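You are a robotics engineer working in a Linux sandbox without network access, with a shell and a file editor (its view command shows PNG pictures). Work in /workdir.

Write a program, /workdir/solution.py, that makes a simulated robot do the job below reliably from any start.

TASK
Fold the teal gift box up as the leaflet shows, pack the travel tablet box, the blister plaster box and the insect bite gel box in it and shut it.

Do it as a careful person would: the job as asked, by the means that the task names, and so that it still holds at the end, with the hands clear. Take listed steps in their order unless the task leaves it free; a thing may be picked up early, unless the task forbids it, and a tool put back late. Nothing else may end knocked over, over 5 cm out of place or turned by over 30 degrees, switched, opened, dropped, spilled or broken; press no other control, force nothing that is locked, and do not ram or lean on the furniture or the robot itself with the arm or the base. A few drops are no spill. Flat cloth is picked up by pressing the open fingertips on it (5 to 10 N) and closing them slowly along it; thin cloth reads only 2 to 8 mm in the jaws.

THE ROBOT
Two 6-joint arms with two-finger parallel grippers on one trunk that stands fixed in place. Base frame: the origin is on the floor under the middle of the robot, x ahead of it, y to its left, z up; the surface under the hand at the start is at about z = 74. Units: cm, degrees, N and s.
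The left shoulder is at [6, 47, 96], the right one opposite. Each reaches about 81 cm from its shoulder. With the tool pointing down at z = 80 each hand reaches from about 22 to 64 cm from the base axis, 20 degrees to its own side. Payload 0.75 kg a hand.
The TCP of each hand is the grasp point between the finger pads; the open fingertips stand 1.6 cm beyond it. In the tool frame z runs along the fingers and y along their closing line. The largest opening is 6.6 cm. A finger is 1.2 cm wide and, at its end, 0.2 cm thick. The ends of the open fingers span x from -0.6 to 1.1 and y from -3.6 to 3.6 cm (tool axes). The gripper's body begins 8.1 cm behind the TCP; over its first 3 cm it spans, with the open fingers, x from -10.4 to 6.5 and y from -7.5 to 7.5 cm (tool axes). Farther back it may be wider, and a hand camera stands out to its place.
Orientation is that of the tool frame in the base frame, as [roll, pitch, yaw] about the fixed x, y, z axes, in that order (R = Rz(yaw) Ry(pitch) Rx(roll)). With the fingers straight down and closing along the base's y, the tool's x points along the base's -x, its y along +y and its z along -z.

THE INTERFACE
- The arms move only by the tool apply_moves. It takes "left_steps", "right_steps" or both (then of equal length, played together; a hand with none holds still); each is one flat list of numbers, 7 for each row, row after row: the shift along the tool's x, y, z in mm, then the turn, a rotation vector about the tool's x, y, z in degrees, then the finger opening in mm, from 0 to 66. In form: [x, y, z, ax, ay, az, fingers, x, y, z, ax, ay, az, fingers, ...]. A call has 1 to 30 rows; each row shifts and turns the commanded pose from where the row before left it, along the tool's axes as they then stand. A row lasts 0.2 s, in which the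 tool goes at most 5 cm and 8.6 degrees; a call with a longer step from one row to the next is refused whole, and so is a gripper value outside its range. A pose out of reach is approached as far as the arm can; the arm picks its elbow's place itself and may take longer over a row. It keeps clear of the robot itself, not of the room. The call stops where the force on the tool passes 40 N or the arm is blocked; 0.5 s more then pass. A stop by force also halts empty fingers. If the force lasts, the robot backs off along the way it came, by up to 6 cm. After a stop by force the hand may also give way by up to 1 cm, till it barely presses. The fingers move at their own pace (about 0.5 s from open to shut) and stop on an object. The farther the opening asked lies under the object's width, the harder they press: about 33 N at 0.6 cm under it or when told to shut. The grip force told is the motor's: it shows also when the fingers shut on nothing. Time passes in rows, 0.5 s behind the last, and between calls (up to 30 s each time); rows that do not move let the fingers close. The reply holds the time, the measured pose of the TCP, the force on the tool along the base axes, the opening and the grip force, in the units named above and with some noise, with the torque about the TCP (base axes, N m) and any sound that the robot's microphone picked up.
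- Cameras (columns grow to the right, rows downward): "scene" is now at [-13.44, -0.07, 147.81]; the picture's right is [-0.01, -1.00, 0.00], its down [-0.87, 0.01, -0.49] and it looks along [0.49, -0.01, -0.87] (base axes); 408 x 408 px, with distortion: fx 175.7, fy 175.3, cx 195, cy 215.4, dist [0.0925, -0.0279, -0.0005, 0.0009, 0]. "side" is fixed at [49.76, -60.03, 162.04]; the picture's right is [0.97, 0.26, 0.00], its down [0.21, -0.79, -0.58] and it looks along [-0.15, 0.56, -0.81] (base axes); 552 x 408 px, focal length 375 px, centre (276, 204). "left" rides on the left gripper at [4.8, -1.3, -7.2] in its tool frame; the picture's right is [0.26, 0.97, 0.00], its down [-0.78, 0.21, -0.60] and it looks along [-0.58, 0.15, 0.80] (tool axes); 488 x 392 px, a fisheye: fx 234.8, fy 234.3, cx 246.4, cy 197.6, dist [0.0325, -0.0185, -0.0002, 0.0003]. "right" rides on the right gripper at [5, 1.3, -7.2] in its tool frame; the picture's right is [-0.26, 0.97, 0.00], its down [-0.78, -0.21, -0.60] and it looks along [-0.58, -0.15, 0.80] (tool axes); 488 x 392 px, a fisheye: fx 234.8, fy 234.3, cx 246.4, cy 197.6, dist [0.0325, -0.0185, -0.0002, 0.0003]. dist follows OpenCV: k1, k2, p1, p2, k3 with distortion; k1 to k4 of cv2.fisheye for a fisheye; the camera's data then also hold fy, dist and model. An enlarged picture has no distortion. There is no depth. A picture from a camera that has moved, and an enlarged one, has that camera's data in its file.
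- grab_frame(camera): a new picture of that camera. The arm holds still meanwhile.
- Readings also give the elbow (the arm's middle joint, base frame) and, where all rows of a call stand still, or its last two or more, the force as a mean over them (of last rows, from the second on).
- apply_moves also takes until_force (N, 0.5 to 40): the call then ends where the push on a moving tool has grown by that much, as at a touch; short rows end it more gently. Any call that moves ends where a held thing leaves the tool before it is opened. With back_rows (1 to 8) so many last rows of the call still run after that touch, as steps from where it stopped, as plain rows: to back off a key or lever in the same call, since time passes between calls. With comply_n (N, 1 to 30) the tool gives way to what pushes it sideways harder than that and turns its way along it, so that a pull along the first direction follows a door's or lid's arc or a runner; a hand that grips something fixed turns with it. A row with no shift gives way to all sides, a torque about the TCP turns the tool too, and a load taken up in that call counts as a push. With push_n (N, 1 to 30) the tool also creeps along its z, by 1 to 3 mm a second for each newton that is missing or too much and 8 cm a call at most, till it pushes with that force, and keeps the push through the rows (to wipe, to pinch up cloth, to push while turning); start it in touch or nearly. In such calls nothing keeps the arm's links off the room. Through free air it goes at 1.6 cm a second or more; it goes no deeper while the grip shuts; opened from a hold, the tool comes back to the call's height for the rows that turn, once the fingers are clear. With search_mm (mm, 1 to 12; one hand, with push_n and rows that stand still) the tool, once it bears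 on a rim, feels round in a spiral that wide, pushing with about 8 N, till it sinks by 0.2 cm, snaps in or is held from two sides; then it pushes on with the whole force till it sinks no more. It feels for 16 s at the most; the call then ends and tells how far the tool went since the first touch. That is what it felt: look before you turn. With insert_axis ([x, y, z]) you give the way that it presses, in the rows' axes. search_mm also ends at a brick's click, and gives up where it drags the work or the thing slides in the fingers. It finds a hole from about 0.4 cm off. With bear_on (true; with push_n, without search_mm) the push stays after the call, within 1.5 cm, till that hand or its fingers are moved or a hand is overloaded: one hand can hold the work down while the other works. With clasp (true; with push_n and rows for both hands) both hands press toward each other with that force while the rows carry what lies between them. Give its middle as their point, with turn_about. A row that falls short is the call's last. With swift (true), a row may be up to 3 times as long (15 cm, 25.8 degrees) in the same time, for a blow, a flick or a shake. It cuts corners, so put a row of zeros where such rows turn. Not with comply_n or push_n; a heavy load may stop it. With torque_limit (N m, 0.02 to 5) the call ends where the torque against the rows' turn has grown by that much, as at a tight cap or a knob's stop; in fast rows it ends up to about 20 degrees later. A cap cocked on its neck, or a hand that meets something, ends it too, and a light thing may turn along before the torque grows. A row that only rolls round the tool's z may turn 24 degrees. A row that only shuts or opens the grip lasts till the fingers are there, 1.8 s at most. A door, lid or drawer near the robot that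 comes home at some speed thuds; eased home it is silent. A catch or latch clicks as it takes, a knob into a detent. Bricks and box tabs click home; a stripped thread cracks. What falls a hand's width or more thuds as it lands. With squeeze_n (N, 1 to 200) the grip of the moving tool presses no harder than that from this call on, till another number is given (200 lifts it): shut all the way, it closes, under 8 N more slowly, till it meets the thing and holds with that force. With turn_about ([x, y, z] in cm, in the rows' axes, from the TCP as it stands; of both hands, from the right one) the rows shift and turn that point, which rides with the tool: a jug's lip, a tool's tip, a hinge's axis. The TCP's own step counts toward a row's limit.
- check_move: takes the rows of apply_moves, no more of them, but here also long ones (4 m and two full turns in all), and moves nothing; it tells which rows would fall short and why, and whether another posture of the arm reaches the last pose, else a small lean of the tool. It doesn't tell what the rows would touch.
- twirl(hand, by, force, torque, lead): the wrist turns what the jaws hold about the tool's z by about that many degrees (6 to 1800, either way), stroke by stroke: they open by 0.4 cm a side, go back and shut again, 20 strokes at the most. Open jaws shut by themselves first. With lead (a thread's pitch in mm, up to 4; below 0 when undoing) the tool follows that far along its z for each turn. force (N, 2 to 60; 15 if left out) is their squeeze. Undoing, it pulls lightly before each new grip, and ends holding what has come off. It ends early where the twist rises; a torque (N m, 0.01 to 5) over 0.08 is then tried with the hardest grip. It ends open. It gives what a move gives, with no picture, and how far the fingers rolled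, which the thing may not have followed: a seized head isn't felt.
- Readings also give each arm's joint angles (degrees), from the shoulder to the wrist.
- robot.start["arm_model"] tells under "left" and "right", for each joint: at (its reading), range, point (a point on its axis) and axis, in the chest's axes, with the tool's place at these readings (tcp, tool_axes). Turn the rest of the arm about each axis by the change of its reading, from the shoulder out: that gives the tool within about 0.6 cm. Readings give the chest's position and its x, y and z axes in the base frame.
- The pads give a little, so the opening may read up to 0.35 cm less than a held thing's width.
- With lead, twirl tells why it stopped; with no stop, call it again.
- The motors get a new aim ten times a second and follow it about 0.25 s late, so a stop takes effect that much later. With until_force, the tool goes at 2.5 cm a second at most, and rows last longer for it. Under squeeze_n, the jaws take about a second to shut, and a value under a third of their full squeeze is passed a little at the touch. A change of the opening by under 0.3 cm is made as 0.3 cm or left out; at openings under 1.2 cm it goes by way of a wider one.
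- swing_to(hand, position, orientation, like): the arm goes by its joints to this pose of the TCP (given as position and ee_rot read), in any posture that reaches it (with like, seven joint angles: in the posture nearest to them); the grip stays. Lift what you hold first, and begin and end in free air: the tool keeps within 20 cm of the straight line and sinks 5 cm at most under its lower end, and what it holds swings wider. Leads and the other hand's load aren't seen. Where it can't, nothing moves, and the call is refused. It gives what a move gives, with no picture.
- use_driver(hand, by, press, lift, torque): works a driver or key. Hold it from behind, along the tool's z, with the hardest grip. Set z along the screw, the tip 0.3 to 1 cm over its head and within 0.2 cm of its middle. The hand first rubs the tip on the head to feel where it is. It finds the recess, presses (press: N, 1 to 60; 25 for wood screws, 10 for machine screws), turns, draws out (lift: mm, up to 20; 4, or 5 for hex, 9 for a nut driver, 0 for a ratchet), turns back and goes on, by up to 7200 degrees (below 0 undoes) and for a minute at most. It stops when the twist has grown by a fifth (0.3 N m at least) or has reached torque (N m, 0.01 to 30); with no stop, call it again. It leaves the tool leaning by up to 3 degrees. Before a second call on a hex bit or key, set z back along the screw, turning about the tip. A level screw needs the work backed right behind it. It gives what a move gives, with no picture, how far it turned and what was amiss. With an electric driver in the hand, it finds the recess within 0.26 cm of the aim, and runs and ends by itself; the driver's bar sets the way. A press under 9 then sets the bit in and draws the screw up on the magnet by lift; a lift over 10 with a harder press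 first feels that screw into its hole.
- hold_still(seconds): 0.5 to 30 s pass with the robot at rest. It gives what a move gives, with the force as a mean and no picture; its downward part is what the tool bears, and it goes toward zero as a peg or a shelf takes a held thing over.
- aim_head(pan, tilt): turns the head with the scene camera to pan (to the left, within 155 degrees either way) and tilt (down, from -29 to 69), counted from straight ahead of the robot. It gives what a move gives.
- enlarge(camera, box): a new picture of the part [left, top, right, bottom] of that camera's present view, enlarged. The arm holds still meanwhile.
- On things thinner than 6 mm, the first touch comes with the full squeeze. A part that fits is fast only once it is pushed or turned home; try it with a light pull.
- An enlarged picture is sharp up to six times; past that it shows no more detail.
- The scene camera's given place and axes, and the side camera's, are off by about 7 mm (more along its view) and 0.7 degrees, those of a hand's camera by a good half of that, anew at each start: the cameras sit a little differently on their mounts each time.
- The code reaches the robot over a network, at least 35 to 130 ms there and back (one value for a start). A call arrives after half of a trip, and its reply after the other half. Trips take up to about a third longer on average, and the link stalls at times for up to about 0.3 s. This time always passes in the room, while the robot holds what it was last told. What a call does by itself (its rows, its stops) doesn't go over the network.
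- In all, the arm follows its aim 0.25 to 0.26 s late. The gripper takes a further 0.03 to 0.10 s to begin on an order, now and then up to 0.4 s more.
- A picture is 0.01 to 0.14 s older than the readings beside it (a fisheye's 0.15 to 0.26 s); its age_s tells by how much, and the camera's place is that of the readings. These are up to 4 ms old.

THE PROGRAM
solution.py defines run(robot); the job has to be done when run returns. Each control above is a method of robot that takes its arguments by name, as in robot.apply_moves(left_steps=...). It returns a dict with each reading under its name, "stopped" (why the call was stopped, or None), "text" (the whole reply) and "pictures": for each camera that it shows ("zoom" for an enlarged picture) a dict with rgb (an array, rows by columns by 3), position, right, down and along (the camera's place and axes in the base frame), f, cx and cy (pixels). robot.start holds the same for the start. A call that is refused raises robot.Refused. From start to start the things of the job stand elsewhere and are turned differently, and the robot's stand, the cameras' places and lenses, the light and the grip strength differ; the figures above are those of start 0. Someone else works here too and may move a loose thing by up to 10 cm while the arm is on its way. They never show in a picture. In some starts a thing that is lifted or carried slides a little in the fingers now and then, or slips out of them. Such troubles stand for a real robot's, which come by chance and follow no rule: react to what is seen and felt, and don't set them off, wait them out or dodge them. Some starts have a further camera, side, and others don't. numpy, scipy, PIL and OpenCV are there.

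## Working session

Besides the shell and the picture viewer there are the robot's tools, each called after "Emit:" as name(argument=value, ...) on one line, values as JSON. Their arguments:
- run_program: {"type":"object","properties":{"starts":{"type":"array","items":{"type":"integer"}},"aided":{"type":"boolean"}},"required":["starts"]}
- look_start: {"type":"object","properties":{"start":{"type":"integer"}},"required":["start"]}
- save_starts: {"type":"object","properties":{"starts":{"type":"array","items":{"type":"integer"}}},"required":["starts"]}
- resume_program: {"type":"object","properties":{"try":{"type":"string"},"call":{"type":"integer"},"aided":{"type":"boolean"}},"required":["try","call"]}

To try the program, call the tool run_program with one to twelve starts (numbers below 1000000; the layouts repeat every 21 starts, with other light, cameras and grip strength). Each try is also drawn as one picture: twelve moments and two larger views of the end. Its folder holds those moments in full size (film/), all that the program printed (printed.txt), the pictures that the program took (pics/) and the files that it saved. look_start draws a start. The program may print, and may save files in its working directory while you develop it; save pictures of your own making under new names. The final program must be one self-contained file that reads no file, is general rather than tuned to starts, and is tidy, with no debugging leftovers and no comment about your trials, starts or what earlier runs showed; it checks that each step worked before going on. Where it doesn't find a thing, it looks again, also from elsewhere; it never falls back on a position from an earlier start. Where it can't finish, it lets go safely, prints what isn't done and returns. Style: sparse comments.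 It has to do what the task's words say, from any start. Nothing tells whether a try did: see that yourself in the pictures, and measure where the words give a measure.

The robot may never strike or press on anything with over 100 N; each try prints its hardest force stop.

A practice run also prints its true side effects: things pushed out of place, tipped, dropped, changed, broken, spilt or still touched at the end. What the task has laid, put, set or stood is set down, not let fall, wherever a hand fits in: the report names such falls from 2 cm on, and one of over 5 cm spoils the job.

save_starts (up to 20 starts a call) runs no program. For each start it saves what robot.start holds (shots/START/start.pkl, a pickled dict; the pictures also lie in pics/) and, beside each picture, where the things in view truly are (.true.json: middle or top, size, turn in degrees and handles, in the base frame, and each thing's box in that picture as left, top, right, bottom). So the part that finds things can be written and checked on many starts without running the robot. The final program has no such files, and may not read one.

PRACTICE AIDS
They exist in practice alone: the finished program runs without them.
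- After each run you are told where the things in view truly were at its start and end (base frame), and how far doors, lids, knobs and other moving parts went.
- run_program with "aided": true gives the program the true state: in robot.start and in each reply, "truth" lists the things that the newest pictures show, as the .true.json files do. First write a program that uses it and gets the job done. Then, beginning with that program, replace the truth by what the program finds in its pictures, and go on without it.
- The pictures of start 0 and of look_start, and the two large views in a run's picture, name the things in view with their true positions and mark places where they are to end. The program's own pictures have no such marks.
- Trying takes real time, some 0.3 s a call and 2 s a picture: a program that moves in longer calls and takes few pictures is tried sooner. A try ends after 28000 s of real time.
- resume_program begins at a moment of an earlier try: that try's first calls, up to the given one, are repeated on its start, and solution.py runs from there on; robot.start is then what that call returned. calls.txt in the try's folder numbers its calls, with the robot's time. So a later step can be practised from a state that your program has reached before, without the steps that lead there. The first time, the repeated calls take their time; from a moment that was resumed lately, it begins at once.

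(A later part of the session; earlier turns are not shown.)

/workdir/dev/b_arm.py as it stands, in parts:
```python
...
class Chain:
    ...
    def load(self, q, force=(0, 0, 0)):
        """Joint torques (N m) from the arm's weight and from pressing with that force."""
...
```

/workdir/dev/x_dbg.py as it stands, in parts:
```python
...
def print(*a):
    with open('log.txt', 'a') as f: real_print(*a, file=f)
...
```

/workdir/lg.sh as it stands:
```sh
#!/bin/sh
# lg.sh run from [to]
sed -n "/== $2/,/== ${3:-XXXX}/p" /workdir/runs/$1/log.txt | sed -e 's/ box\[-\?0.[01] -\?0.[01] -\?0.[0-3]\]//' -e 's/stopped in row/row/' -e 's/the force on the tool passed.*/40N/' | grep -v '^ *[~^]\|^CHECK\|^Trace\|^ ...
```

View /workdir/v/a.png

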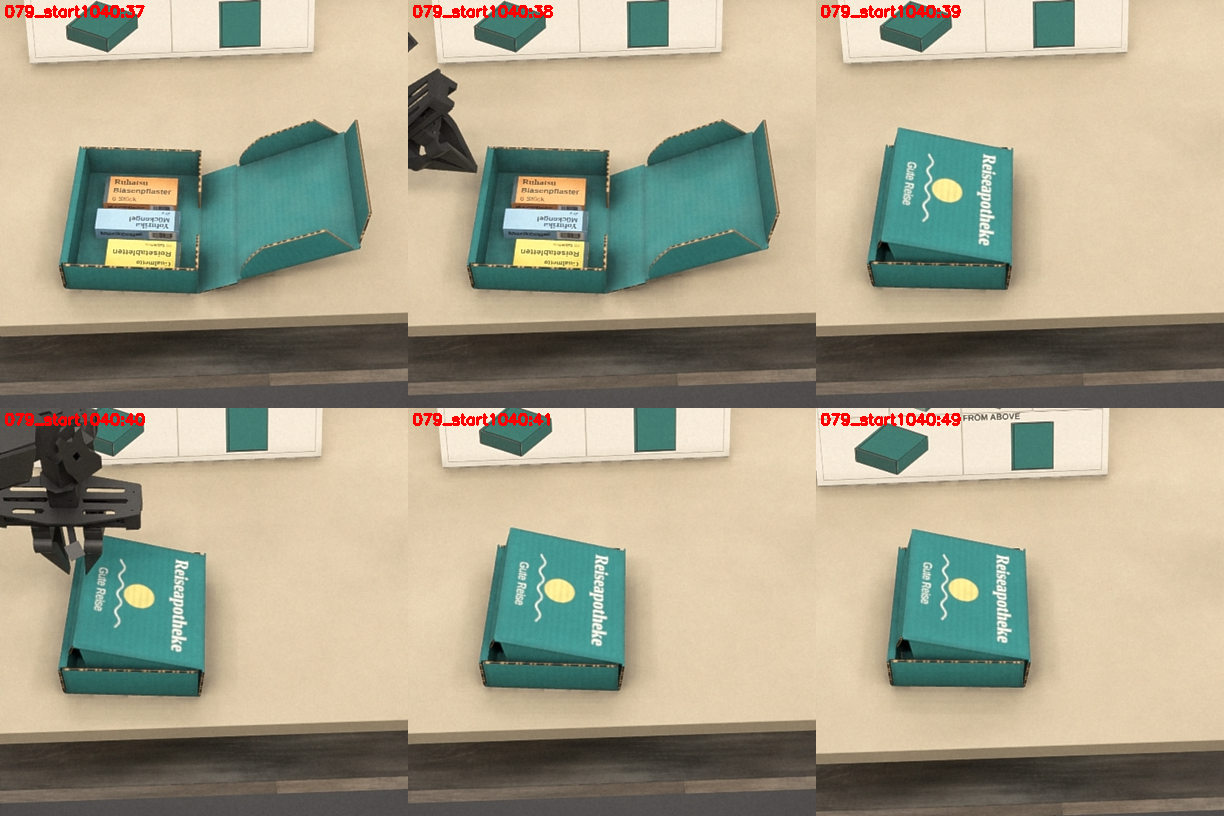

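View /workdir/runs/079_start1040/film.png

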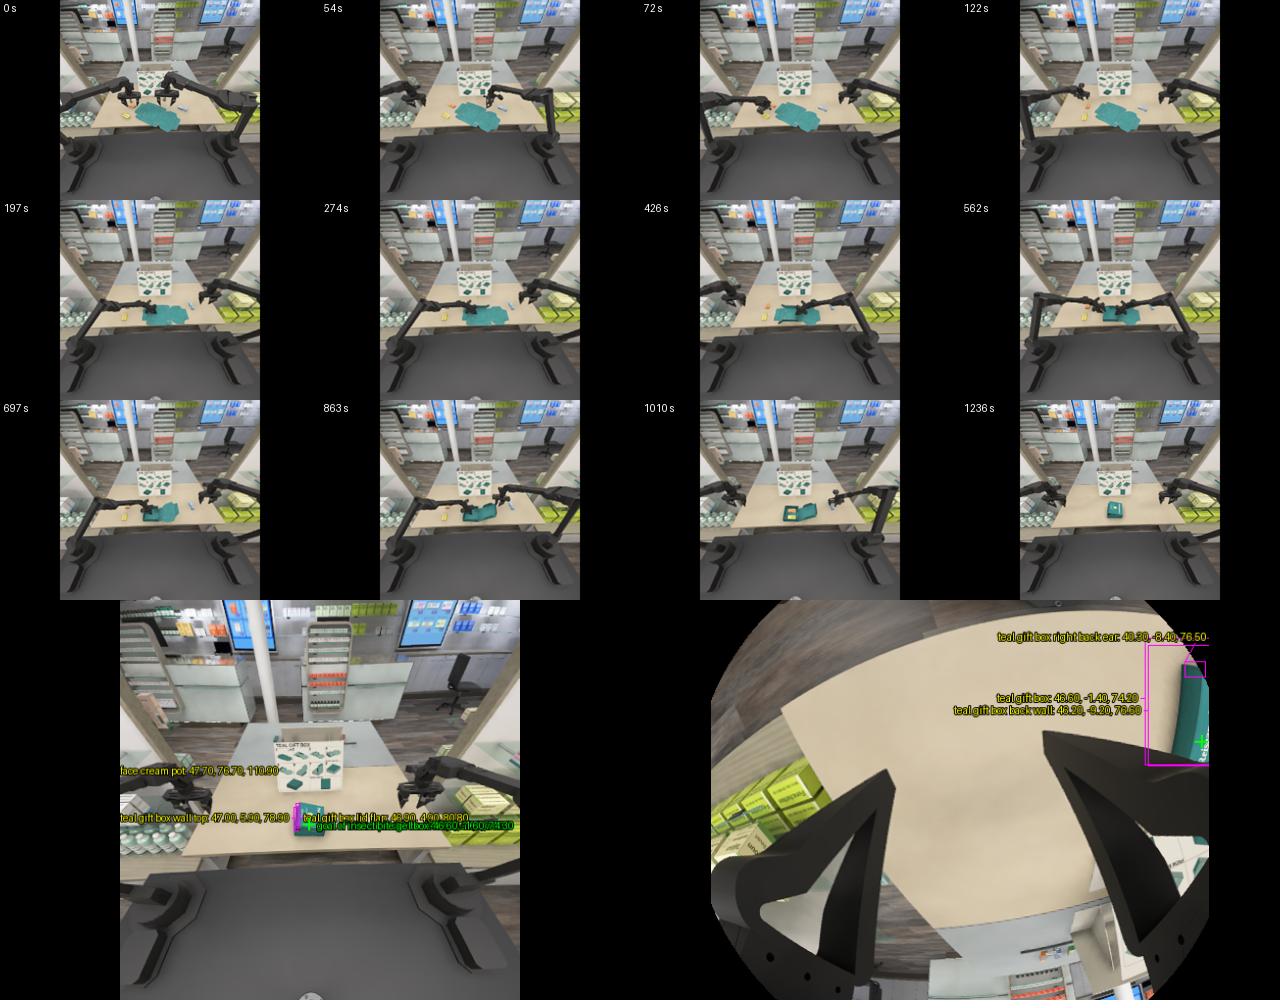

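```bash
cd /workdir && for r in runs/078_* runs/079_*; do b=$(basename $r); echo "## $b"; ./lg.sh $b shut | grep -E '^(f18|f13.5|open|down|rim)' | cut -c1-130; done
```

```text
## 078_start1004
f18 103 -0.08 FL=95 LID=74 box[-0.2 0.0 -1.0] (-4.09,8.83)(-1.10,6.48) w=3.66 g=1 F=[2 0 5]
f13.5 103 -0.15 FL=96 LID=79 box[-0.2 0.0 -1.0] (-3.88,7.95)(-1.08,5.37) w=3.66 g=1 F=[2 0 4]
open     BW=86 FL=92 LID=80 lbe=89 box[-0.1 -0.7 -0.2] (-4.20,7.71)(0.66,6.46) w=4.88 g=1 F=[ -8 -10   3]
down     BW=87 FL=89 LID=90 box[-0.1 -0.7 -0.2] (-3.78,5.60)(1.09,4.38) w=4.88 g=0 F=[3 1 6]
rim      FL=86 LID=93 WT=91 lw=94 (-2.38,4.95)(-0.33,4.96) w=1.91 g=0 F=[ 2  1 21]
## 078_start1020
f18 103 -0.15 FL=101 LID=74 box[0.2 0.1 1.4] (-4.13,8.68)(-1.34,6.50) w=3.4 g=1 F=[2 0 5]
f13.5 103 0.03 BW=88 FL=97 LID=79 box[0.2 0.1 1.4] (-3.74,7.81)(-1.12,5.43) w=3.4 g=1 F=[1 1 5]
open     BW=86 FL=92 LID=80 lbe=89 box[0.2 -0.6 1.4] (-4.18,7.70)(0.76,6.45) w=4.96 g=0 F=[-12  10   3]
down     BW=87 FL=89 LID=90 lw=94 box[0.2 -0.6 1.4] (-3.73,5.61)(1.23,4.43) w=4.96 g=0 F=[ 1 -2  7]
rim      FL=86 LID=93 WT=92 rw=95 (-2.40,4.94)(-0.53,4.94) w=1.73 g=0 F=[ 1 -1 20]
## 078_start1024
## 078_start1029
## 078_start1034
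f18 103 -0.20 BW=90 LID=73 box[0.0 -0.0 2.0] (-4.13,8.94)(-1.28,6.69) w=3.49 g=1 F=[1 1 5]
f13.5 103 -0.11 LID=77 box[0.1 -0.1 2.0] (-3.76,7.96)(-1.11,5.49) w=3.49 g=1 F=[2 0 6]
open     BW=86 FL=92 LID=81 lbe=89 rbe=89 box[0.2 -0.7 1.6] (-4.31,7.65)(0.78,6.36) w=5.11 g=0 F=[-9 10  3]
down     BW=87 FL=89 LID=90 box[0.2 -0.6 1.6] (-4.05,5.70)(1.01,4.43) w=5.08 g=0 F=[ 2 -3  7]
rim      FL=84 IW=86 LID=94 WT=95 rw=95 (-2.49,4.70)(-0.62,4.71) w=1.73 g=0 F=[ 0  2 17]
## 078_start1044
f18 103 -0.17 FL=95 LID=78 box[-0.2 0.0 -1.2] (-4.36,8.79)(-1.37,6.48) w=3.65 g=1 F=[4 1 6]
f13.5 103 0.02 FL=92 LID=82 lbe=89 box[-0.2 0.1 -1.6] (-3.94,7.94)(-1.12,5.40) w=3.65 g=1 F=[ 3 -1  5]
open      (-3.70,7.61)(1.15,6.40) w=4.86 g=1 F=[-11  11   4]
down     BW=87 FL=88 LID=91 box[-0.1 -0.4 -0.8] (-3.27,5.47)(1.59,4.32) w=4.86 g=0 F=[ 3 -4  6]
rim      FL=85 IW=86 LID=93 WT=95 (-2.61,4.99)(-0.77,5.00) w=1.7 g=0 F=[ 1  0 19]
## 078_start1049
f18 103 -0.12 LID=77 box[0.0 0.0 1.2] (-4.25,8.69)(-1.44,6.49) w=3.43 g=1 F=[2 0 6]
f13.5 103 -0.14 LID=81 (-4.01,7.90)(-1.38,5.48) w=3.43 g=1 F=[2 0 5]
open     FL=92 LID=82 lbe=89 box[0.0 -0.3 0.5] (-3.84,7.55)(1.11,6.29) w=4.97 g=1 F=[-10   9   3]
down     BW=87 FL=88 LID=91 box[0.0 -0.3 0.5] (-3.42,5.35)(1.53,4.18) w=4.94 g=0 F=[ 1 -2  6]
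rim      FL=86 LID=93 WT=92 (-2.52,5.03)(-0.65,5.03) w=1.73 g=0 F=[ 10 -11  24]
## 078_start1054
f18 103 -0.20 FL=95 LID=77 box[-0.0 0.0 1.0] tilt 1 (-4.20,8.72)(-1.38,6.51) w=3.44 g=0 F=[2 1 5]
f13.5 103 -0.18 FL=94 LID=82 box[-0.0 0.0 1.0] tilt 1 (-3.91,7.73)(-1.27,5.31) w=3.44 g=0 F=[2 0 5]
open     FL=92 box[0.0 -0.3 1.4] (-3.75,7.48)(1.19,6.22) w=4.96 g=0 F=[-11  10   3]
down     BW=87 FL=88 LID=92 box[0.0 -0.3 1.4] (-3.39,5.34)(1.57,4.15) w=4.96 g=0 F=[ 3 -2  6]
rim      FL=86 LID=93 WT=92 rw=94 (-2.44,5.02)(-0.56,5.03) w=1.74 g=0 F=[ 2  0 23]
## 078_start19
f18 103 0.13 BW=87 FL=93 LID=76 box[0.1 0.1 1.7] (-3.91,8.69)(-1.07,6.47) w=3.46 g=1 F=[1 2 6]
f13.5 103 -0.01 FL=97 LID=80 box[0.1 0.1 1.7] (-3.79,7.87)(-1.13,5.42) w=3.48 g=1 F=[0 0 4]
open     BW=86 FL=92 LID=81 lbe=89 rbe=89 box[0.1 -0.4 1.7] (-3.88,7.73)(1.11,6.43) w=5.02 g=1 F=[-9 10  2]
down     BW=87 FL=89 LID=90 lw=94 box[0.1 -0.5 1.7] (-3.70,5.60)(1.28,4.36) w=4.99 g=0 F=[ 2 -2  7]
rim      FL=85 IW=87 LID=93 WT=93 rw=94 (-2.70,4.91)(-0.68,4.91) w=1.88 g=0 F=[ 0  0 21]
## 078_start24
f18 103 -0.11 LID=74 box[0.1 0.1 1.6] (-4.11,8.70)(-1.24,6.50) w=3.47 g=1 F=[2 2 6]
f13.5 103 -0.15 FL=101 LID=79 box[0.2 -0.0 2.4] tilt 1 (-3.83,7.76)(-1.20,5.36) w=3.43 g=1 F=[1 0 5]
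open     BW=86 FL=92 LID=80 lbe=89 box[0.1 -0.5 2.0] (-4.27,7.79)(0.73,6.50) w=5.03 g=1 F=[-9 10  4]
down     BW=87 FL=89 LID=90 box[0.1 -0.6 2.0] (-3.88,5.52)(1.13,4.28) w=5.03 g=0 F=[0 0 6]
rim      FL=86 LID=93 WT=92 (-2.54,4.93)(-0.53,4.93) w=1.87 g=0 F=[ 6 -5 20]
## 078_start25
f18 103 -0.14 FL=96 LID=76 box[0.1 0.3 2.5] (-4.02,8.53)(-1.17,6.31) w=3.48 g=0 F=[3 1 5]
f13.5 103 -0.13 FL=95 LID=80 box[0.1 0.3 2.5] (-3.78,7.74)(-1.12,5.28) w=3.48 g=1 F=[2 0 6]
open     BW=86 FL=92 LID=82 lbe=89 box[0.2 -0.1 1.4] (-3.69,7.52)(1.31,6.27) w=5.02 g=1 F=[-11  10   3]
down     BW=87 FL=88 LID=91 box[0.1 -0.1 1.7] (-3.42,5.37)(1.59,4.13) w=5.02 g=0 F=[ 3 -3  6]
rim      FL=85 IW=86 LID=93 WT=95 (-2.64,4.95)(-0.60,4.94) w=1.9 g=0 F=[ 12 -11  23]
## 078_start30
f18 103 -0.06 FL=96 LID=77 box[-0.2 0.1 1.4] (-4.25,8.68)(-1.25,6.36) w=3.65 g=1 F=[4 1 5]
f13.5 103 -0.08 LID=81 box[-0.2 0.1 1.4] (-3.99,7.79)(-1.19,5.23) w=3.65 g=1 F=[2 0 4]
open     BW=86 FL=92 LID=82 lbe=89 box[-0.1 -0.4 2.1] (-3.81,7.50)(1.03,6.27) w=4.86 g=0 F=[-11  11   2]
down     BW=87 FL=88 LID=91 box[-0.1 -0.4 1.7] (-3.41,5.34)(1.45,4.16) w=4.86 g=1 F=[ 2 -4  5]
rim      FL=87 LID=93 rw=94 (-2.48,5.03)(-0.41,5.03) w=1.93 g=1 F=[ 11 -13  26]
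## 079_start1000
f18 103 -0.05 BW=87 FL=91 LID=76 box[0.1 0.1 1.4] (-4.20,8.69)(-1.19,6.35) w=3.67 g=1 F=[-1  0  4]
f13.5 103 -0.13 FL=93 LID=80 box[0.1 0.1 1.4] (-3.84,7.71)(-1.22,5.29) w=3.43 g=1 F=[0 1 5]
open     BW=86 FL=92 LID=82 lbe=89 box[0.2 -0.2 1.4] (-3.59,7.50)(1.37,6.26) w=4.97 g=1 F=[-8  9  3]
down     BW=87 FL=89 LID=90 box[0.2 -0.2 1.4] (-3.31,5.50)(1.62,4.30) w=4.93 g=0 F=[ 2 -2  7]
rim      FL=87 LID=93 rw=94 (-2.31,4.98)(-0.39,4.99) w=1.78 g=0 F=[-4  4 20]
## 079_start1005
f18 103 -0.19 LID=75 (-4.30,8.69)(-1.43,6.45) w=3.5 g=1 F=[2 1 6]
f13.5 103 -0.15 LID=80 (-4.02,7.74)(-1.33,5.28) w=3.5 g=1 F=[1 1 5]
open     BW=86 FL=92 LID=81 box[-0.0 -0.8 0.7] (-4.24,7.47)(0.83,6.21) w=5.09 g=1 F=[-10   9   3]
down     BW=87 FL=88 LID=91 box[-0.0 -0.8 0.7] (-3.81,5.28)(1.25,4.09) w=5.06 g=0 F=[ 2 -2  6]
rim      FL=86 LID=93 WT=91 (-2.43,4.88)(-0.55,4.88) w=1.74 g=0 F=[ 10 -12  25]
## 079_start1009
f18 103 -0.16 FL=100 LID=76 (-4.24,8.61)(-1.42,6.42) w=3.43 g=1 F=[1 1 5]
f13.5 103 -0.17 LID=81 tilt 1 (-3.93,7.75)(-1.29,5.35) w=3.43 g=1 F=[3 0 6]
open     BW=86 FL=92 LID=82 lbe=89 rbe=89 box[0.3 -0.6 0.6] (-4.01,7.48)(0.95,6.23) w=4.97 g=1 F=[-10  10   4]
down     BW=87 FL=89 LID=90 box[0.3 -0.7 0.6] (-3.83,5.57)(1.12,4.36) w=4.95 g=0 F=[ 4 -3  6]
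rim      FL=86 LID=93 WT=90 rw=94 (-2.47,5.06)(-0.60,5.05) w=1.73 g=0 F=[ 10 -10  21]
## 079_start1010
f18 103 -0.13 FL=100 LID=75 (-4.28,8.65)(-1.29,6.32) w=3.65 g=1 F=[2 0 5]
f13.5 103 0.04 FL=97 LID=79 (-3.85,7.87)(-1.04,5.33) w=3.65 g=0 F=[2 0 5]
open     BW=86 FL=92 LID=82 rbe=90 box[-0.0 -0.5 0.8] (-3.95,7.55)(0.90,6.32) w=4.87 g=1 F=[-10  10   3]
down     BW=87 FL=88 LID=91 box[-0.0 -0.5 0.8] (-3.55,5.45)(1.32,4.27) w=4.87 g=0 F=[ 3 -4  5]
rim      FL=85 LID=93 WT=92 (-2.40,5.04)(-0.53,5.04) w=1.73 g=0 F=[ 3 -4 21]
## 079_start1015
f18 103 -0.11 FL=97 LID=77 (-4.23,8.49)(-1.38,6.30) w=3.46 g=1 F=[2 0 6]
f13.5 103 0.01 FL=94 LID=82 (-3.90,7.58)(-1.21,5.19) w=3.46 g=1 F=[1 0 4]
open     FL=92 box[0.1 -0.6 0.7] (-4.11,7.40)(0.90,6.16) w=5.02 g=0 F=[-9  8  3]
down     BW=87 FL=88 LID=92 box[0.1 -0.6 0.6] (-3.67,5.17)(1.33,3.99) w=5.0 g=1 F=[ 1 -2  6]
rim      FL=87 LID=93 (-2.38,5.02)(-0.50,5.02) w=1.74 g=0 F=[ 1 -2 21]
## 079_start1016
f18 103 -0.11 FL=97 LID=75 (-3.99,8.77)(-1.18,6.61) w=3.4 g=1 F=[2 1 5]
f13.5 103 0.07 FL=94 LID=78 (-3.57,7.91)(-0.93,5.54) w=3.4 g=1 F=[-1  1  4]
open     BW=86 FL=92 LID=81 box[-0.1 -0.4 -0.3] (-3.90,7.65)(1.01,6.42) w=4.92 g=0 F=[-10  10   3]
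down     BW=87 FL=89 LID=90 lw=95 box[-0.1 -0.5 0.0] (-3.50,5.50)(1.42,4.35) w=4.92 g=0 F=[ 1 -2  6]
rim      FL=87 LID=93 rw=94 (-2.40,4.98)(-0.37,4.98) w=1.89 g=0 F=[ 6 -6 20]
## 079_start1017
f18 103 -0.12 LID=77 (-4.20,8.51)(-1.37,6.33) w=3.44 g=1 F=[4 1 6]
f13.5 103 -0.04 FL=94 LID=82 (-3.88,7.57)(-1.23,5.17) w=3.44 g=1 F=[ 2 -1  5]
open     BW=86 FL=92 rbe=89 box[0.1 -0.3 0.4] (-3.89,7.54)(1.05,6.27) w=4.96 g=0 F=[-11  11   3]
down     BW=87 FL=87 LID=92 box[0.1 -0.4 0.4] (-3.15,5.23)(1.81,4.05) w=4.96 g=1 F=[ 2 -1  6]
rim      FL=86 LID=93 WT=92 (-2.55,5.06)(-0.67,5.06) w=1.74 g=0 F=[ 12 -13  26]
## 079_start1024
f18 103 -0.17 FL=102 LID=75 (-4.14,8.84)(-1.32,6.63) w=3.44 g=1 F=[2 1 4]
f13.5 103 -0.07 FL=99 LID=80 (-3.75,7.81)(-1.11,5.39) w=3.44 g=1 F=[1 1 5]
open     BW=86 FL=92 LID=82 lbe=89 box[0.1 -0.3 0.9] (-3.96,7.63)(1.00,6.36) w=4.98 g=1 F=[-8  9  1]
down     BW=87 FL=88 LID=91 lw=95 box[0.1 -0.3 0.9] (-3.58,5.51)(1.37,4.28) w=4.96 g=0 F=[ 2 -3  6]
rim      FL=85 LID=94 WT=92 (-2.72,4.86)(-0.84,4.86) w=1.74 g=0 F=[ 7 -7 20]
## 079_start1029
f18 103 -0.05 FL=94 LID=76 box[-0.1 -0.1 2.3] (-4.22,8.82)(-1.36,6.58) w=3.49 g=1 F=[1 0 5]
f13.5 103 -0.02 LID=81 box[-0.2 -0.2 1.2] (-3.94,7.86)(-1.27,5.41) w=3.49 g=1 F=[ 2 -1  5]
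open     BW=86 FL=92 LID=81 lbe=89 box[-0.1 -0.6 1.2] (-4.07,7.74)(0.94,6.48) w=5.02 g=0 F=[-6  6  4]
down     BW=87 FL=88 LID=91 lw=95 box[-0.1 -0.6 1.2] (-3.73,5.52)(1.27,4.31) w=5.0 g=1 F=[ 3 -4  6]
rim      FL=86 LID=93 WT=90 rw=94 (-2.55,5.11)(-0.65,5.10) w=1.76 g=0 F=[ 6 -8 20]
## 079_start1035
f18 103 -0.07 FL=96 LID=77 box[0.1 -0.3 1.3] (-4.28,8.68)(-1.40,6.44) w=3.51 g=0 F=[0 0 5]
f13.5 103 -0.06 LID=81 box[0.1 -0.3 1.3] (-4.00,7.85)(-1.31,5.39) w=3.51 g=1 F=[1 1 6]
open     FL=92 LID=82 rbe=89 box[0.1 -0.3 1.7] (-3.71,7.55)(1.29,6.29) w=5.02 g=0 F=[-9 10  2]
down     BW=87 FL=89 LID=90 box[0.1 -0.3 1.7] (-3.44,5.60)(1.57,4.37) w=5.02 g=0 F=[ 1 -1  7]
rim      FL=86 LID=93 WT=90 rw=95 (-2.48,4.99)(-0.49,4.99) w=1.85 g=0 F=[-3  5 19]
## 079_start1039
f18 103 -0.09 FL=96 LID=78 (-4.30,8.58)(-1.41,6.37) w=3.5 g=1 F=[ 2 -1  6]
f13.5 103 0.01 FL=94 LID=83 (-3.88,7.62)(-1.18,5.18) w=3.5 g=0 F=[2 0 5]
open     FL=92 box[-0.2 -0.4 -0.5] (-3.81,7.30)(1.15,6.07) w=4.97 g=0 F=[-10 -11   2]
down     BW=87 FL=88 LID=91 rw=94 box[-0.2 -0.4 -0.5] (-3.66,5.41)(1.31,4.20) w=4.97 g=0 F=[3 3 6]
rim      FL=86 LID=93 lw=94 (-2.56,5.04)(-0.53,5.03) w=1.89 g=0 F=[ 5  6 20]
## 079_start1040
f18 103 -0.19 FL=100 LID=74 box[-0.1 -0.1 1.7] (-4.09,8.52)(-1.26,6.34) w=3.43 g=1 F=[1 1 6]
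f13.5 103 -0.06 FL=97 LID=78 box[-0.0 -0.1 1.3] (-3.71,7.76)(-1.10,5.38) w=3.4 g=0 F=[1 0 6]
open     BW=86 FL=89 LID=79 rbe=89 box[-0.0 -0.6 0.6] (-4.39,8.11)(0.67,6.77) w=5.1 g=2 F=[-9  7  5]
down      box[-0.4 -0.4 0.6] (-4.43,8.02)(0.59,6.61) w=5.07 g=1 F=[-3  1 26]
```

```bash
cd /workdir && cat dev/b_arm.py dev/x_dbg.py dev/e2.py dev/ed.py
```

```text
# ---------------------------------------------------------------- arms

JOINTS = [0, 1, 3, 4, 5, 6]
LOW = vec(-170, -100, 5, -170, -100, -170)
HIGH = vec(170, 69.5, 175, 170, 122, 170)
TIP = vec(0.55, 0, 1.6)
SAG = vec(0.2, 0.183, 0.18, 0.7, 0.4, 0.7)
FRICTION = vec(0.13, 0.5, 0.5, 0.22, 0.24, 0.2)
LOAD_FRICTION = vec(0, 0.09, 0, 0, 0, 0)
MOST_FORCE = 33


class Chain:
    """Kinematics of one arm; err holds joint zeros (6), shoulder shift (3), tilt (2) and link lengths (3)."""

    def __init__(self, shoulder, err=np.zeros(14)):
        self.sign = -np.sign(shoulder[1])
        self.zero = err[:6]
        self.origin = shoulder + err[6:9]
        self.base = rot([err[9], err[10], 0])
        self.upper = vec(5.955, 0, 30 + err[11])
        self.fore, self.hand = 30 + err[12], 19.97 + err[13]

    def links(self, q):
        q = q + self.zero
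        R, p, axes, points = self.base, self.origin, [], []
        for angle, axis, step in zip(q, [Z * self.sign, Y, Y, Z * self.sign, Y, Z * self.sign],
                                     [0 * Z, self.upper, 0 * Z, self.fore * Z, 0 * Z, self.hand * Z]):
            axes.append(R @ axis)
            points.append(p)
            R = R @ rot(axis * angle)
            p = p + R @ step
        return p, R, np.array(axes), np.array(points)

    def pose(self, q):
        return self.links(q)[:2]

    def joints(self, p, R, near=None):
        w = self.base.T @ (p - R[:, 2] * self.hand - self.origin)
        upper, reach = np.linalg.norm(self.upper), np.linalg.norm(w)
        c = (reach ** 2 - upper ** 2 - self.fore ** 2) / (2 * upper * self.fore)
        if abs(c) > 1:
            return None
        bend, offset = np.degrees(np.arccos(c)), atan2(self.upper[0], self.upper[2])
        waist = atan2(w[1], w[0])
        lift = atan2(np.hypot(w[0], w[1]), w[2]) - atan2(self.fore * sin(bend), upper + self.fore * c) - offset
        M = (self.base @ rot(Z * waist) @ rot(Y * (lift + bend + offset))).T @ R
        q = vec(waist * self.sign, lift, bend + offset, atan2(M[1, 2], M[0, 2]) * self.sign,
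                atan2(np.hypot(M[0, 2], M[1, 2]), M[2, 2]), atan2(M[2, 1], -M[2, 0]) * self.sign) - self.zero
        if near is not None:
            q = near + wrap(q - near)
        return q

    def load(self, q, force=(0, 0, 0)):
        """Joint torques (N m) from the arm's weight and from pressing with that force."""
        p, R, axes, P = self.links(q)
        masses = [(1, 0.79, P[1] + 0.68 * (P[2] - P[1])), (2, 0.73, P[2] + 0.62 * (P[4] - P[2])),
                  (4, 0.115, P[4] + 4.7 * R[:, 2]), (5, 0.6, p - 10 * R[:, 2] - 0.8 * R[:, 0])]
        torque = np.cross(axes, p + R @ TIP - P) @ np.asarray(force) * -0.01
        for link, mass, centre in masses:
            torque[:link + 1] += (np.cross(axes, centre - P)[:, 2] * -0.0981 * mass)[:link + 1]
        return torque

    def felt(self, q, torque):
        """The size of the force that the robot reckons from those motor torques."""
        p, _, axes, P = self.links(q)
        J = np.hstack([np.cross(axes, p - P) / 100, axes])
        return np.linalg.norm(np.linalg.solve(J.T @ J + 1e-4 * np.eye(6), J.T @ torque)[:3])


class Pose:
    """The point midway between the fingertips, the tool's axes, the opening and the force to press with."""

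    def __init__(self, tip, R, width, force=(0, 0, 0)):
        self.tip, self.R, self.width, self.force = np.asarray(tip, float), R, width, np.asarray(force, float)

    def moved(self, shift=(0, 0, 0), width=None, force=None):
        return Pose(self.tip + shift, self.R, self.width if width is None else width,
                    self.force if force is None else force)

    def blend(self, other, t):
        return Pose(self.tip + t * (other.tip - self.tip), self.R @ rot(t * rotvec(self.R.T @ other.R)),
                    self.width + t * (other.width - self.width), self.force + t * (other.force - self.force))


class Arm:
    """Turns true fingertip poses into commands that allow for the sag and friction of the joints."""

    def __init__(self, name, start):
        self.name = name
        self.shoulder = np.array(start['arm_model'][name]['point'][1]) + np.round(start['chest position'])
        self.nominal = self.true = Chain(self.shoulder)
        self.mount = np.zeros(6)
        self.trim = {1: np.zeros(6), -1: np.zeros(6)}
        self.read(start)
        self.command = self.q.copy()
        self.aim = self.park = self.pose()

    def read(self, reply):
        n = self.name
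        self.reading = (np.array(reply[n + '_position']),
                        Rotation.from_euler('xyz', reply[n + '_ee_rot'], degrees=True).as_matrix())
        self.q = np.array(reply[n + '_joint angles'])[JOINTS]
        fine = self.nominal.joints(*self.reading, near=self.q)
        if fine is not None and np.abs(fine - self.q).max() < 0.3:
            self.q = np.clip(fine, self.q - 0.05, self.q + 0.05)
        self.width, self.grip = reply[n + '_width'], reply[n + '_gripper_force']
        self.force = np.array(reply[n + '_contact_force'])

    def pose(self):
        p, R = self.true.pose(self.q)
        return Pose(p + R @ TIP, R, self.width)

    def solve(self, pose, near=None):
        return self.true.joints(pose.tip - pose.R @ TIP, pose.R, near)

    def reaches(self, pose, margin=0.0):
        q = self.solve(pose)
        return q is not None and bool(np.all(q > LOW + margin) and np.all(q < HIGH - margin) and q[4] > 8)

    def commands(self, poses):
        """Joint commands for a run of poses, and the way in which each joint last moves."""
        at, out, way = self.q, [], np.zeros(6)
        for pose in poses:
            q = self.solve(pose, at)
            if q is None or np.any(q < LOW - 3) or np.any(q > HIGH + 3):
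                raise Failed('a pose is out of reach of the %s arm' % self.name)
            torque = self.nominal.load(q, pose.force)
            way = np.where(np.abs(q - at) > 0.02, np.sign(q - at), way)
            band = FRICTION + LOAD_FRICTION * np.abs(torque)
            trim = np.where(way > 0, self.trim[1], np.where(way < 0, self.trim[-1], (self.trim[1] + self.trim[-1]) / 2))
            weight = self.nominal.load(q)
            effort = weight - torque + way * band / SAG
            effort *= min(1, MOST_FORCE / max(self.nominal.felt(q, effort), 1))
            out.append(np.clip(q + SAG * (effort - weight) + trim, LOW - 4, HIGH + vec(4, 0.4, 2, 4, 3, 4)))
            at = np.where(np.abs(q - at) > 0.02, q, at)
        return out, way, q

    def row(self, before, after, width):
        (p, R), (p1, R1) = self.nominal.pose(before), self.nominal.pose(after)
        return vec(*(10 * R.T @ (p1 - p)), *rotvec(R.T @ R1), 10 * np.clip(width, 0, 6.6))

    def learn(self, way, wanted, before):
        for sign in (1, -1):
            moved = (way == sign) & (sign * (self.q - before) > 0.15)
            self.trim[sign] = np.clip(self.trim[sign] + 0.5 * moved * (wanted - self.q), -0.7, 0.7)


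class Rig:
    """Both arms and the cameras."""

    def __init__(self, robot):
        self.robot = robot
        self.arms = {n: Arm(n, robot.start) for n in ('left', 'right')}
        self.last = robot.start
        self.heard = ''
        self.cameras = list(robot.start['pictures'])

    def call(self, control, **arguments):
        try:
            return self.take(getattr(self.robot, control)(**arguments))
        except self.robot.Refused as refusal:
            raise Failed(str(refusal))

    def take(self, reply):
        self.last = reply
        self.heard += ''.join(re.findall(r'heard: .*', reply['text']))
        for arm in self.arms.values():
            if arm.name + '_position' in reply:
                arm.read(reply)
        return reply

    def swing(self, arm, pose):
        """Sets the commanded pose outright, whereas rows only add to it."""
        q = arm.solve(pose)
        q = q - SAG * arm.nominal.load(q)
        p, R = arm.nominal.pose(q)
        angles = Rotation.from_matrix(R).as_euler('xyz', degrees=True)
        self.call('swing_to', hand=arm.name, position=p.tolist(), orientation=angles.tolist(),
                  like=np.insert(q, 2, 0).tolist())
        arm.command, arm.aim, arm.trim = q, pose, {1: np.zeros(6), -1: np.zeros(6)}

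    def move(self, paths, step=2.0, learn=False, **options):
        """Plays lists of poses (one list an arm, all of one length), at most `step` cm a row."""
        runs = {arm: [] for arm in paths}
        at = {arm: arm.aim for arm in paths}
        for goals in zip(*paths.values()):
            goals = dict(zip(paths, goals))
            size = max(max(np.linalg.norm(g.tip - at[a].tip), np.linalg.norm(rotvec(at[a].R.T @ g.R)) / 2.5,
                           np.linalg.norm(g.force - at[a].force) / 10)
                       for a, g in goals.items())
            count = max(1, int(np.ceil(size / step)))
            for arm, goal in goals.items():
                runs[arm] += [at[arm].blend(goal, (i + 1) / count) for i in range(count)]
            at = goals
        if step > 0.6:
            for arm, run in runs.items():
                end, prior = run[-1], ([arm.aim] + run)[-2]
                run[-1:] = [prior.blend(end, t) for t in (0.7, 0.93, 1)]
        plans = {arm: arm.commands(run) for arm, run in runs.items()}
        before = {arm: arm.q for arm in paths}
        self.play({arm: [(q, p.width) for q, p in zip(plans[arm][0], runs[arm])] for arm in paths}, options)
        for arm, (_, way, wanted) in plans.items():
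            arm.aim = at[arm]
            if learn:
                arm.learn(way, wanted, before[arm])

    def play(self, queue, options):
        """Sends joint commands as rows, halving those that are too long."""
        while any(queue.values()):
            rows, i = {arm: [] for arm in queue}, 0
            while i < min(30, len(next(iter(queue.values())))):
                last = {arm: todo[i - 1][0] if i else arm.command for arm, todo in queue.items()}
                row = {arm: arm.row(last[arm], *todo[i]) for arm, todo in queue.items()}
                if any(np.linalg.norm(r[:3]) > 48 or np.linalg.norm(r[3:6]) > 8.3 for r in row.values()):
                    for arm, todo in queue.items():
                        todo.insert(i, ((last[arm] + todo[i][0]) / 2, todo[i][1]))
                    continue
                for arm in queue:
                    rows[arm] += row[arm].tolist()
                i += 1
            stopped = self.call('apply_moves', **{a.name + '_steps': r for a, r in rows.items()}, **options)['stopped']
            if stopped:
                self.recover(queue, stopped, i)
                continue
            for arm, todo in queue.items():
                arm.command = todo[i - 1][0]
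                del todo[:i]

    def recover(self, queue, reason, sent):
        """A stop relaxes both arms: the idle one presses again, and a slip in the jaws does not end the move."""
        idle = {a: [(a.command, a.aim.width)] * 2 for a in self.arms.values() if a not in queue and a.aim.force.any()}
        for arm in self.arms.values():
            arm.command = arm.q - SAG * arm.nominal.load(arm.q) + (arm.trim[1] + arm.trim[-1]) / 2
        self.play(idle, {})
        row = re.search(r'row (\d+)', reason)
        for todo in queue.values():
            del todo[:min(int(row[1]) - 1 if row else sent, len(todo) - 1)]
        if 'left the tool' not in reason:
            for arm, todo in queue.items():
                arm.aim = arm.pose().moved(width=todo[0][1])
            raise Stopped(reason)

    def travel(self, *goals):
        """Goes by the joints through free air to (arm, pose) goals."""
        paths = {}
        for arm, goal in goals:
            start, end = arm.solve(arm.aim, arm.q), arm.solve(goal)
            if end is None:
                raise Failed('a pose is out of reach of the %s arm' % arm.name)
            paths[arm] = []
            for t in np.linspace(0, 1, 7)[1:-1]:
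                p, R = arm.true.pose((arm.q if start is None else start) * (1 - t) + end * t)
                pose = arm.aim.blend(goal, t)
                bent = Pose(p + R @ TIP, R, pose.width)
                bent = bent.moved(Z * max(0, pose.tip[2] - bent.tip[2]))
                paths[arm].append(bent if arm.reaches(bent) else Pose(p + R @ TIP, R, pose.width))
            paths[arm].append(goal)
        self.move(paths, 2.8, learn=True)
        for arm, goal in goals:
            if not self.settle(arm, 0.6, 1):
                travelled(arm, goal)
                self.swing(arm, goal)

    def go(self, arm, *poses, step=2.0, learn=False, **options):
        self.move({arm: list(poses)}, step, learn, **options)

    def settle(self, arm, tolerance=0.12, tries=3):
        """Corrects what is left between aim and reading, for a hand in free air; tells whether that worked."""
        while np.linalg.norm(arm.pose().tip - arm.aim.tip) > tolerance:
            if not tries:
                return False
            self.go(arm, arm.aim, arm.aim, step=0.5, learn=True)
            tries -= 1
        return True

    def bear_down(self, arm, press):
        """Deepens the command of a hand that rests on something until it feels that much."""
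        for _ in range(4):
            if arm.force[2] > press - 2 or np.linalg.norm(arm.force) > 29:
                break
            extra = arm.nominal.load(arm.q) - arm.nominal.load(arm.q, -1.2 * min(press - arm.force[2], 10) * Z)
            self.play({arm: [(arm.command + SAG * extra, arm.aim.width)] * 2}, {})

    def look(self, camera):
        return self.call('grab_frame', camera=camera)['pictures'][camera]

    def enlarge(self, camera, box):
        return self.call('enlarge', camera=camera, box=[int(x) for x in box])['pictures']['zoom']
# ---- debugging helpers
import pickle, os, traceback
np.set_printoptions(precision=2, suppress=True, linewidth=200)
SHORT = {'back wall':'BW','lid':'LID','left back ear':'lbe','right back ear':'rbe','left front ear':'lfe','right front ear':'rfe','left lid wing':'lw','right lid wing':'rw','left side':'LS','right side':'RS','inner wall':'IW','wall top':'WT','front wall':'FW','lid flap':'FL'}
SNAPS = []; KINDS = set()
real_print = print
def print(*a):
    with open('log.txt', 'a') as f: real_print(*a, file=f)
def truth(rig):
    return {t['name']: t for t in rig.last.get('truth') or []}
def true_box(rig):
    T = truth(rig); b = T['teal gift box']; c = np.array(b['centre']); c[2] = TABLE
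    return c, b['yaw']
def fine_box(rig):
    c, yaw = fine_box0(rig); e = getattr(rig, 'err0', (0 * Z, 0)); return c - e[0], yaw - e[1]
def fine_box0(rig):
    T = truth(rig); c, yaw = true_box(rig)
    spots = {'right side': (8.65, 0), 'left side': (-8.65, 0), 'front wall': (0, -7.65), 'back wall': (0, 7.65)}
    A = angles(rig)
    if abs(A.get('FW', 9)) < 2: spots['wall top'] = (0, -12.45)
    if abs(A.get('BW', 9)) < 2: spots['lid'] = (0, 12.45)
    if abs(A.get('BW', 9)) < 2 and abs(A.get('LID', 9)) < 2: spots['lid flap'] = (0, 26.77)
    P = [((0, 0), c[:2])] + [(p, T['teal gift box ' + n]['pivot'][:2]) for n, p in spots.items() if 'teal gift box ' + n in T]
    a, b = (np.array([complex(*x[i]) for x in P]) for i in (0, 1))
    if len(P) < 3: return c, yaw
    r = ((b - b.mean()) * np.conj(a - a.mean())).sum(); r /= abs(r); m = b.mean() - r * a.mean()
    return vec(m.real, m.imag, TABLE), np.degrees(np.angle(r))
def angles(rig):
    return {SHORT[n[14:]]: t['now'] for n, t in truth(rig).items() if 'now' in t}
def say(rig, tag, *arms, only=None):
    T = truth(rig); b = T.get('teal gift box')
    s = ' '.join(f'{k}={v:.0f}' for k, v in sorted(angles(rig).items()) if abs(v) > 0.7 and (only is None or k in only))
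    e = ' '.join(f'{a.name[0]}err={a.pose().tip - a.aim.tip} F={a.force.round()} w={a.width}' for a in arms)
    snd = [l for l in rig.last['text'].split('\n') if 'sound' in l or 'click' in l or 'hear' in l]
    print(f"{tag:8s}", (*b['centre'], b['yaw'], b['tilt']) if b else '', s, e, *snd)
def snap(rig, tag, point, half=14, camera='side'):
    pics = rig.robot.start['pictures'] if not hasattr(rig, 'pics0') else rig.pics0
    v = View(pics[camera]); uv = v.project(np.array([point]))[0]
    r = half * v.pic['f'] / np.linalg.norm(point - v.p); h, w = v.rgb.shape[:2]
    box = [int(max(0, uv[0] - r * w / h)), int(max(0, uv[1] - r)), int(min(w, uv[0] + r * w / h)), int(min(h, uv[1] + r))]
    keep(tag, rig.take(rig.robot.enlarge(camera=camera, box=box))['pictures']['zoom']['rgb'])
def keep(tag, rgb):
    im = cv2.resize(np.ascontiguousarray(rgb[..., ::-1]).astype(np.uint8), (400, 320), interpolation=cv2.INTER_AREA)
    im = (255 * (im / 255.) ** 0.8).astype(np.uint8)
    cv2.putText(im, tag, (4, 16), 0, 0.55, (0, 0, 255), 2); SNAPS.append(im)
    for s in range((len(SNAPS) - 1) // 12, (len(SNAPS) - 1) // 12 + 1):
        ims = SNAPS[s * 12:s * 12 + 12]; ims = ims + [im * 0] * (-len(ims) % 4)
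        cv2.imwrite(f'sheet{s}.png', np.vstack([np.hstack(ims[i:i + 4]) for i in range(0, len(ims), 4)]))
class Counter:
    def __init__(s, robot): s.r = robot; s.n = 0; s.start = robot.start; s.Refused = robot.Refused
    def __getattr__(s, k):
        f = getattr(s.r, k)
        def g(**a):
            out = f(**a); s.n += 1
            for l in out['text'].split('\n'):
                key = re.sub(r'[-\d.]+', '', l)[:60]
                if key not in KINDS:
                    KINDS.add(key); open('kinds.txt', 'a').write(f'{s.n} {l[:300]}\n')
            return out
        return g
def save(name, job):
    rb = job.rig.robot; job.rig.robot = None; job.rig.pics0 = getattr(job.rig, 'pics0', rb.start['pictures'])
    import copyreg
    def plain(o):
        if isinstance(o, dict): return {k: plain(v) for k, v in o.items()}
        if isinstance(o, list): return [plain(v) for v in o]
        if type(o).__name__ in ('Job', 'Rig', 'Arm', 'Chain', 'Pose', 'Box', 'Carton', 'View', 'Table'):
            if id(o) in seen: return ('__ref__', id(o))
            seen.add(id(o)); return ('__obj__', type(o).__name__, id(o), plain(o.__dict__))
        return o
    seen = set(); pickle.dump((plain(job), rb.n), open(name + '.pkl', 'wb')); job.rig.robot = rb
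    print('CHECKPOINT', name, 'call', rb.n)
def load(path, robot):
    objs = {}
    def build(o):
        if isinstance(o, dict): return {k: build(v) for k, v in o.items()}
        if isinstance(o, list): return [build(v) for v in o]
        if isinstance(o, tuple) and len(o) and isinstance(o[0], str) and o[0] == '__ref__': return objs[o[1]]
        if isinstance(o, tuple) and len(o) and isinstance(o[0], str) and o[0] == '__obj__':
            x = objs[o[2]] = object.__new__(globals()[o[1]]); x.__dict__.update(build(o[3])); return x
        return o
    d, n = pickle.load(open('/workdir/runs/' + path + '.pkl', 'rb')); job = build(d)
    job.rig.robot = Counter(robot); job.rig.robot.n = n; job.rig.take(robot.start)
    return job
def tips(job, arm, crease):
    b = Box(*fine_box(job.rig)); p = arm.pose(); A = b.A @ job.box.A.T; o = A @ crease.out; y = p.R[:, 1] * np.sign(p.R[:, 1] @ o) * (p.width / 2 + 0.07)
    low = p.R[:, 0] * 0.49 * -np.sign(p.R[2, 0]); r = []
    for s in (-1, 1):
        q = p.tip + low + s * y - (b.c + A @ (crease.origin - job.box.c)); r.append(f'({q @ o:.2f},{q[2]:.2f})')
    return ''.join(r) + f' w={p.width} g={job.rig.last[arm.name + "_gripper_force"]:.0f}'
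def brief(job, tag, arm=None, crease=None):
    rig = job.rig; now = angles(rig); old = getattr(job, 'old', {}); job.old = {**old, **now}
    s = ' '.join(f'{k}={v:.0f}' for k, v in sorted(now.items()) if abs(v - old.get(k, 0)) > 0.6)
    if 'teal gift box' in truth(rig):
        c, yaw = fine_box(rig); d = job.box.A.T @ (c - job.box.c); t = truth(rig)['teal gift box']['tilt']
        s += f' box[{d[0]:.1f} {d[1]:.1f} {wrap(yaw - job.box.yaw):.1f}]' + (f' tilt {t}' if t else '')
        s = re.sub(r' box\[-?0.[012] -?0.[012] -?0.\d\]', '', s)
        if crease: s += ' ' + tips(job, arm, crease)
    if arm: s += f' F={arm.force.round().astype(int)}' + ('' if crease else f' e={job.box.A.T @ (arm.pose().tip - arm.aim.tip)}')
    snd = [l for l in rig.last['text'].split('\n') if 'sound' in l or 'click' in l or 'hear' in l]
    print(f'{tag:8s}', s, *snd)
def run(robot):
    job = Job(Counter(robot))
    if round(robot.start['left_position'][0] * 100) % 2: FORCE[:] = [1, -1]
    run_from(job, 'setup')
def sub(p, a, b, n=1):
    p='/workdir/dev/'+p+'.py'; s=open(p).read()
    assert s.count(a)>=1, ('missing', a[:70])
    assert n==0 or s.count(a)==n, ('count', s.count(a), a[:70])
    open(p,'w').write(s.replace(a,b))
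def between(p, a, b, new):
    p='/workdir/dev/'+p+'.py'; s=open(p).read()
    i=s.index(a); j=s.index(b,i) if b else len(s)
    open(p,'w').write(s[:i]+new+s[j:])
def main(body):
    open('/workdir/dev/e2.py','w').write('def run(robot):\n'+''.join('    '+l+'\n' for l in body.strip().split('\n')))
```

```bash
cd /workdir && cat dev/x_eyes.py && sed -n '528,566p' runs/079_start1040/calls.txt | cut -c1-110 && python3 - <<'E'
import pickle,glob
for r in sorted(glob.glob('/workdir/runs/07[89]_*')):
    L=sorted(glob.glob(r+'/look*.pkl'))[-3:]
    d=[pickle.load(open(l,'rb')) for l in L]
    if r.endswith('1000'): print(d[0].keys())
    try: print(r[-14:], [ (round(x['box'][2]['back']),round(x['box'][2]['back']+x['box'][2]['lid'])) for x in d])
    except Exception as e: print(e); break
E
```

```text
NAME={'front':'FW','top':'WT','inner':'IW','back':'BW','lid':'LID','flap':'FL','tilt':'T'}
def nm(h): return NAME.get(h) or h[0][0]+''.join('-+'[x>0] for x in h[1:])
FORCE = []
def travelled(arm, goal):
    e = np.linalg.norm(arm.pose().tip - goal.tip)
    if e > 0.45: print('TRAVEL', arm.name, round(e, 2))
class Debug:
    def note(s, tag, *a): brief(s, tag, *a)
    def cartons_seen(s, carton):
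        o = []
        for c in s.cartons:
            t = truth(s.rig).get(c.name)
            if t and np.linalg.norm(t['centre'] - s.box.c) < 12:
                d = s.box.A.T @ (t['centre'] - s.box.c); o.append(f"({d[0]:.1f} {d[1]:.1f} {d[2]:.1f} {(t['yaw'] - s.box.yaw) % 180 - 90:.0f})")
        print('cartons', *o, 'seen', (s.box.A.T @ (carton.c - s.box.c))[:2].round(1))
    def inside_seen(s, edges):
        print('inside', s.crowded, edges[[1, -2]], 'gap %.1f %.1f' % (s.gap, s.gap_width)); s.cartons_seen(s.cartons[0])
        if FORCE and not s.crowded and s.inside(s.cartons[2]): s.crowded = [FORCE.pop()]
    def mark(s, name): save(name, s)
    def seen(s, picture, box):
        rig = s.rig; s.shots = getattr(s, 'shots', 0) + 1; T = truth(rig); tr = true_angles(rig, box.flip)
        pickle.dump(dict(pic=picture.view.pic, p=picture.view.p, R=picture.view.R, colour=s.table.colour, free=s.free, prior=(s.box.c, s.box.yaw, s.box.angles), got=(box.c, box.yaw, box.angles), true=tr, truth=T), open(f'look{s.shots:02d}.pkl', 'wb'))
        o = ' '.join(f'{nm(h)}={box.angles[h]:.0f}' + (f'/{tr[h]:.0f}' if h in tr and abs(tr[h] - box.angles[h]) > 2 else '') for h in HINGES
                     if abs(box.angles[h] - s.box.angles[h]) > 3 or abs(tr.get(h, box.angles[h]) - box.angles[h]) > 4)
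        if 'teal gift box' in T:
            c, yaw = fine_box(rig); d = box.A.T @ (c - box.c)
            if np.abs(d).max() > 0.25 or abs(wrap(yaw - box.yaw)) > 0.8: o += f' ERR[{d[0]:.1f} {d[1]:.1f} {wrap(yaw - box.yaw):.1f}]'
        d = box.A.T @ (box.c - s.box.c)
        if np.abs(d).max() > 0.3 or abs(wrap(box.yaw - s.box.yaw)) > 1: o += f' mv[{d[0]:.1f} {d[1]:.1f} {wrap(box.yaw - s.box.yaw):.1f}]'
        f = picture.fault(box); print(f'look{s.shots}', o, f'fault {f:.3f}' if f > 0.003 else '')
    def calibrated(s, shift, turn, shots, tips):
        if 'teal gift box' in truth(s.rig):
            c, yaw = fine_box0(s.rig); s.rig.err0 = c - s.box.c, wrap(yaw - s.box.yaw); print('err0', *s.rig.err0)
        print('cal', shift, round(turn, 2), [len(x) for x in shots.values()], [len(x) for x in tips.values()], s.head_shift, rotvec(s.head_turn), 'edge', s.table.edge, s.table.ends)
def true_angles(rig, flip):
    A = angles(rig); out = {}
    for k, n in (('FW', 'front'), ('WT', 'top'), ('IW', 'inner'), ('BW', 'back'), ('LID', 'lid'), ('FL', 'flap')):
        if k in A: out[n] = A[k]
    for l, side in (('l', -flip), ('r', flip)):
        for k, n in ((l.upper() + 'S', ('side', side)), (l + 'fe', ('ear', side, -1)), (l + 'be', ('ear', side, 1)), (l + 'w', ('wing', side))):
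            if k in A: out[n] = A[k]
    return out
STEPS = ['setup', 'make_room', 'centre_blank', 'fold_sides', 'fold_ears', 'fold_front', 'fold_back', 'fold_lid', 'pack', 'shut']
def run_from(job, first, last='shut'):
    try:
        for name in STEPS[STEPS.index(first):STEPS.index(last) + 1]:
            print('==', name); getattr(job, name)(); job.mark(name)
    except Exception:
        print(traceback.format_exc()); real_print(name, traceback.format_exc().split('\n')[-2])
    real_print({nm(k): round(v) for k, v in job.box.angles.items()}, 'calls', job.rig.robot.n)
def resume(run, name, robot):
    import glob
    def gap(f):
        a, b = pickle.load(open(f, 'rb'))[0][3]['rig'][3]['last'], robot.start
        if 'zoom' in b['pictures']:
            a, b = a['pictures'].get('zoom'), b['pictures']['zoom']
            return 999 if a is None or a['rgb'].shape != b['rgb'].shape else np.abs(a['rgb'] * 1.0 - b['rgb']).mean()
        return 999 if 't' not in a else np.abs(np.subtract(a['left_position'], b['left_position'])).sum() + abs(a['t'] - b['t'])
    f = min(glob.glob(f'/workdir/runs/{run}_start*/{name}.pkl'), key=gap); real_print('from', f[14:], round(gap(f), 2))
    return load(f[14:-4], robot)
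528 1050.2 s apply_moves
529 1051.2 s apply_moves
530 1051.3 s grab_frame
531 1052.7 s apply_moves
532 1057.5 s apply_moves
533 1058.9 s apply_moves
534 1063.1 s apply_moves
535 1063.2 s enlarge
536 1065.4 s apply_moves
537 1066.4 s apply_moves
538 1067.4 s apply_moves
539 1068.4 s apply_moves
540 1070.4 s apply_moves
541 1071.8 s apply_moves
542 1074.8 s apply_moves
543 1077.2 s apply_moves
544 1082.4 s apply_moves
545 1085.0 s apply_moves
546 1087.4 s apply_moves
547 1088.6 s apply_moves
548 1093.6 s apply_moves
549 1095.6 s apply_moves
550 1099.2 s apply_moves
551 1102.6 s apply_moves
552 1105.9 s apply_moves
553 1108.5 s apply_moves
554 1109.7 s apply_moves
555 1111.3 s apply_moves
556 1115.8 s apply_moves
557 1117.4 s apply_moves
558 1119.0 s apply_moves
559 1120.8 s apply_moves
560 1125.4 s apply_moves
561 1125.5 s enlarge
562 1127.5 s apply_moves
563 1132.5 s apply_moves
564 1132.5 s enlarge
565 1134.5 s apply_moves
566 1135.5 s apply_moves
'box'
```

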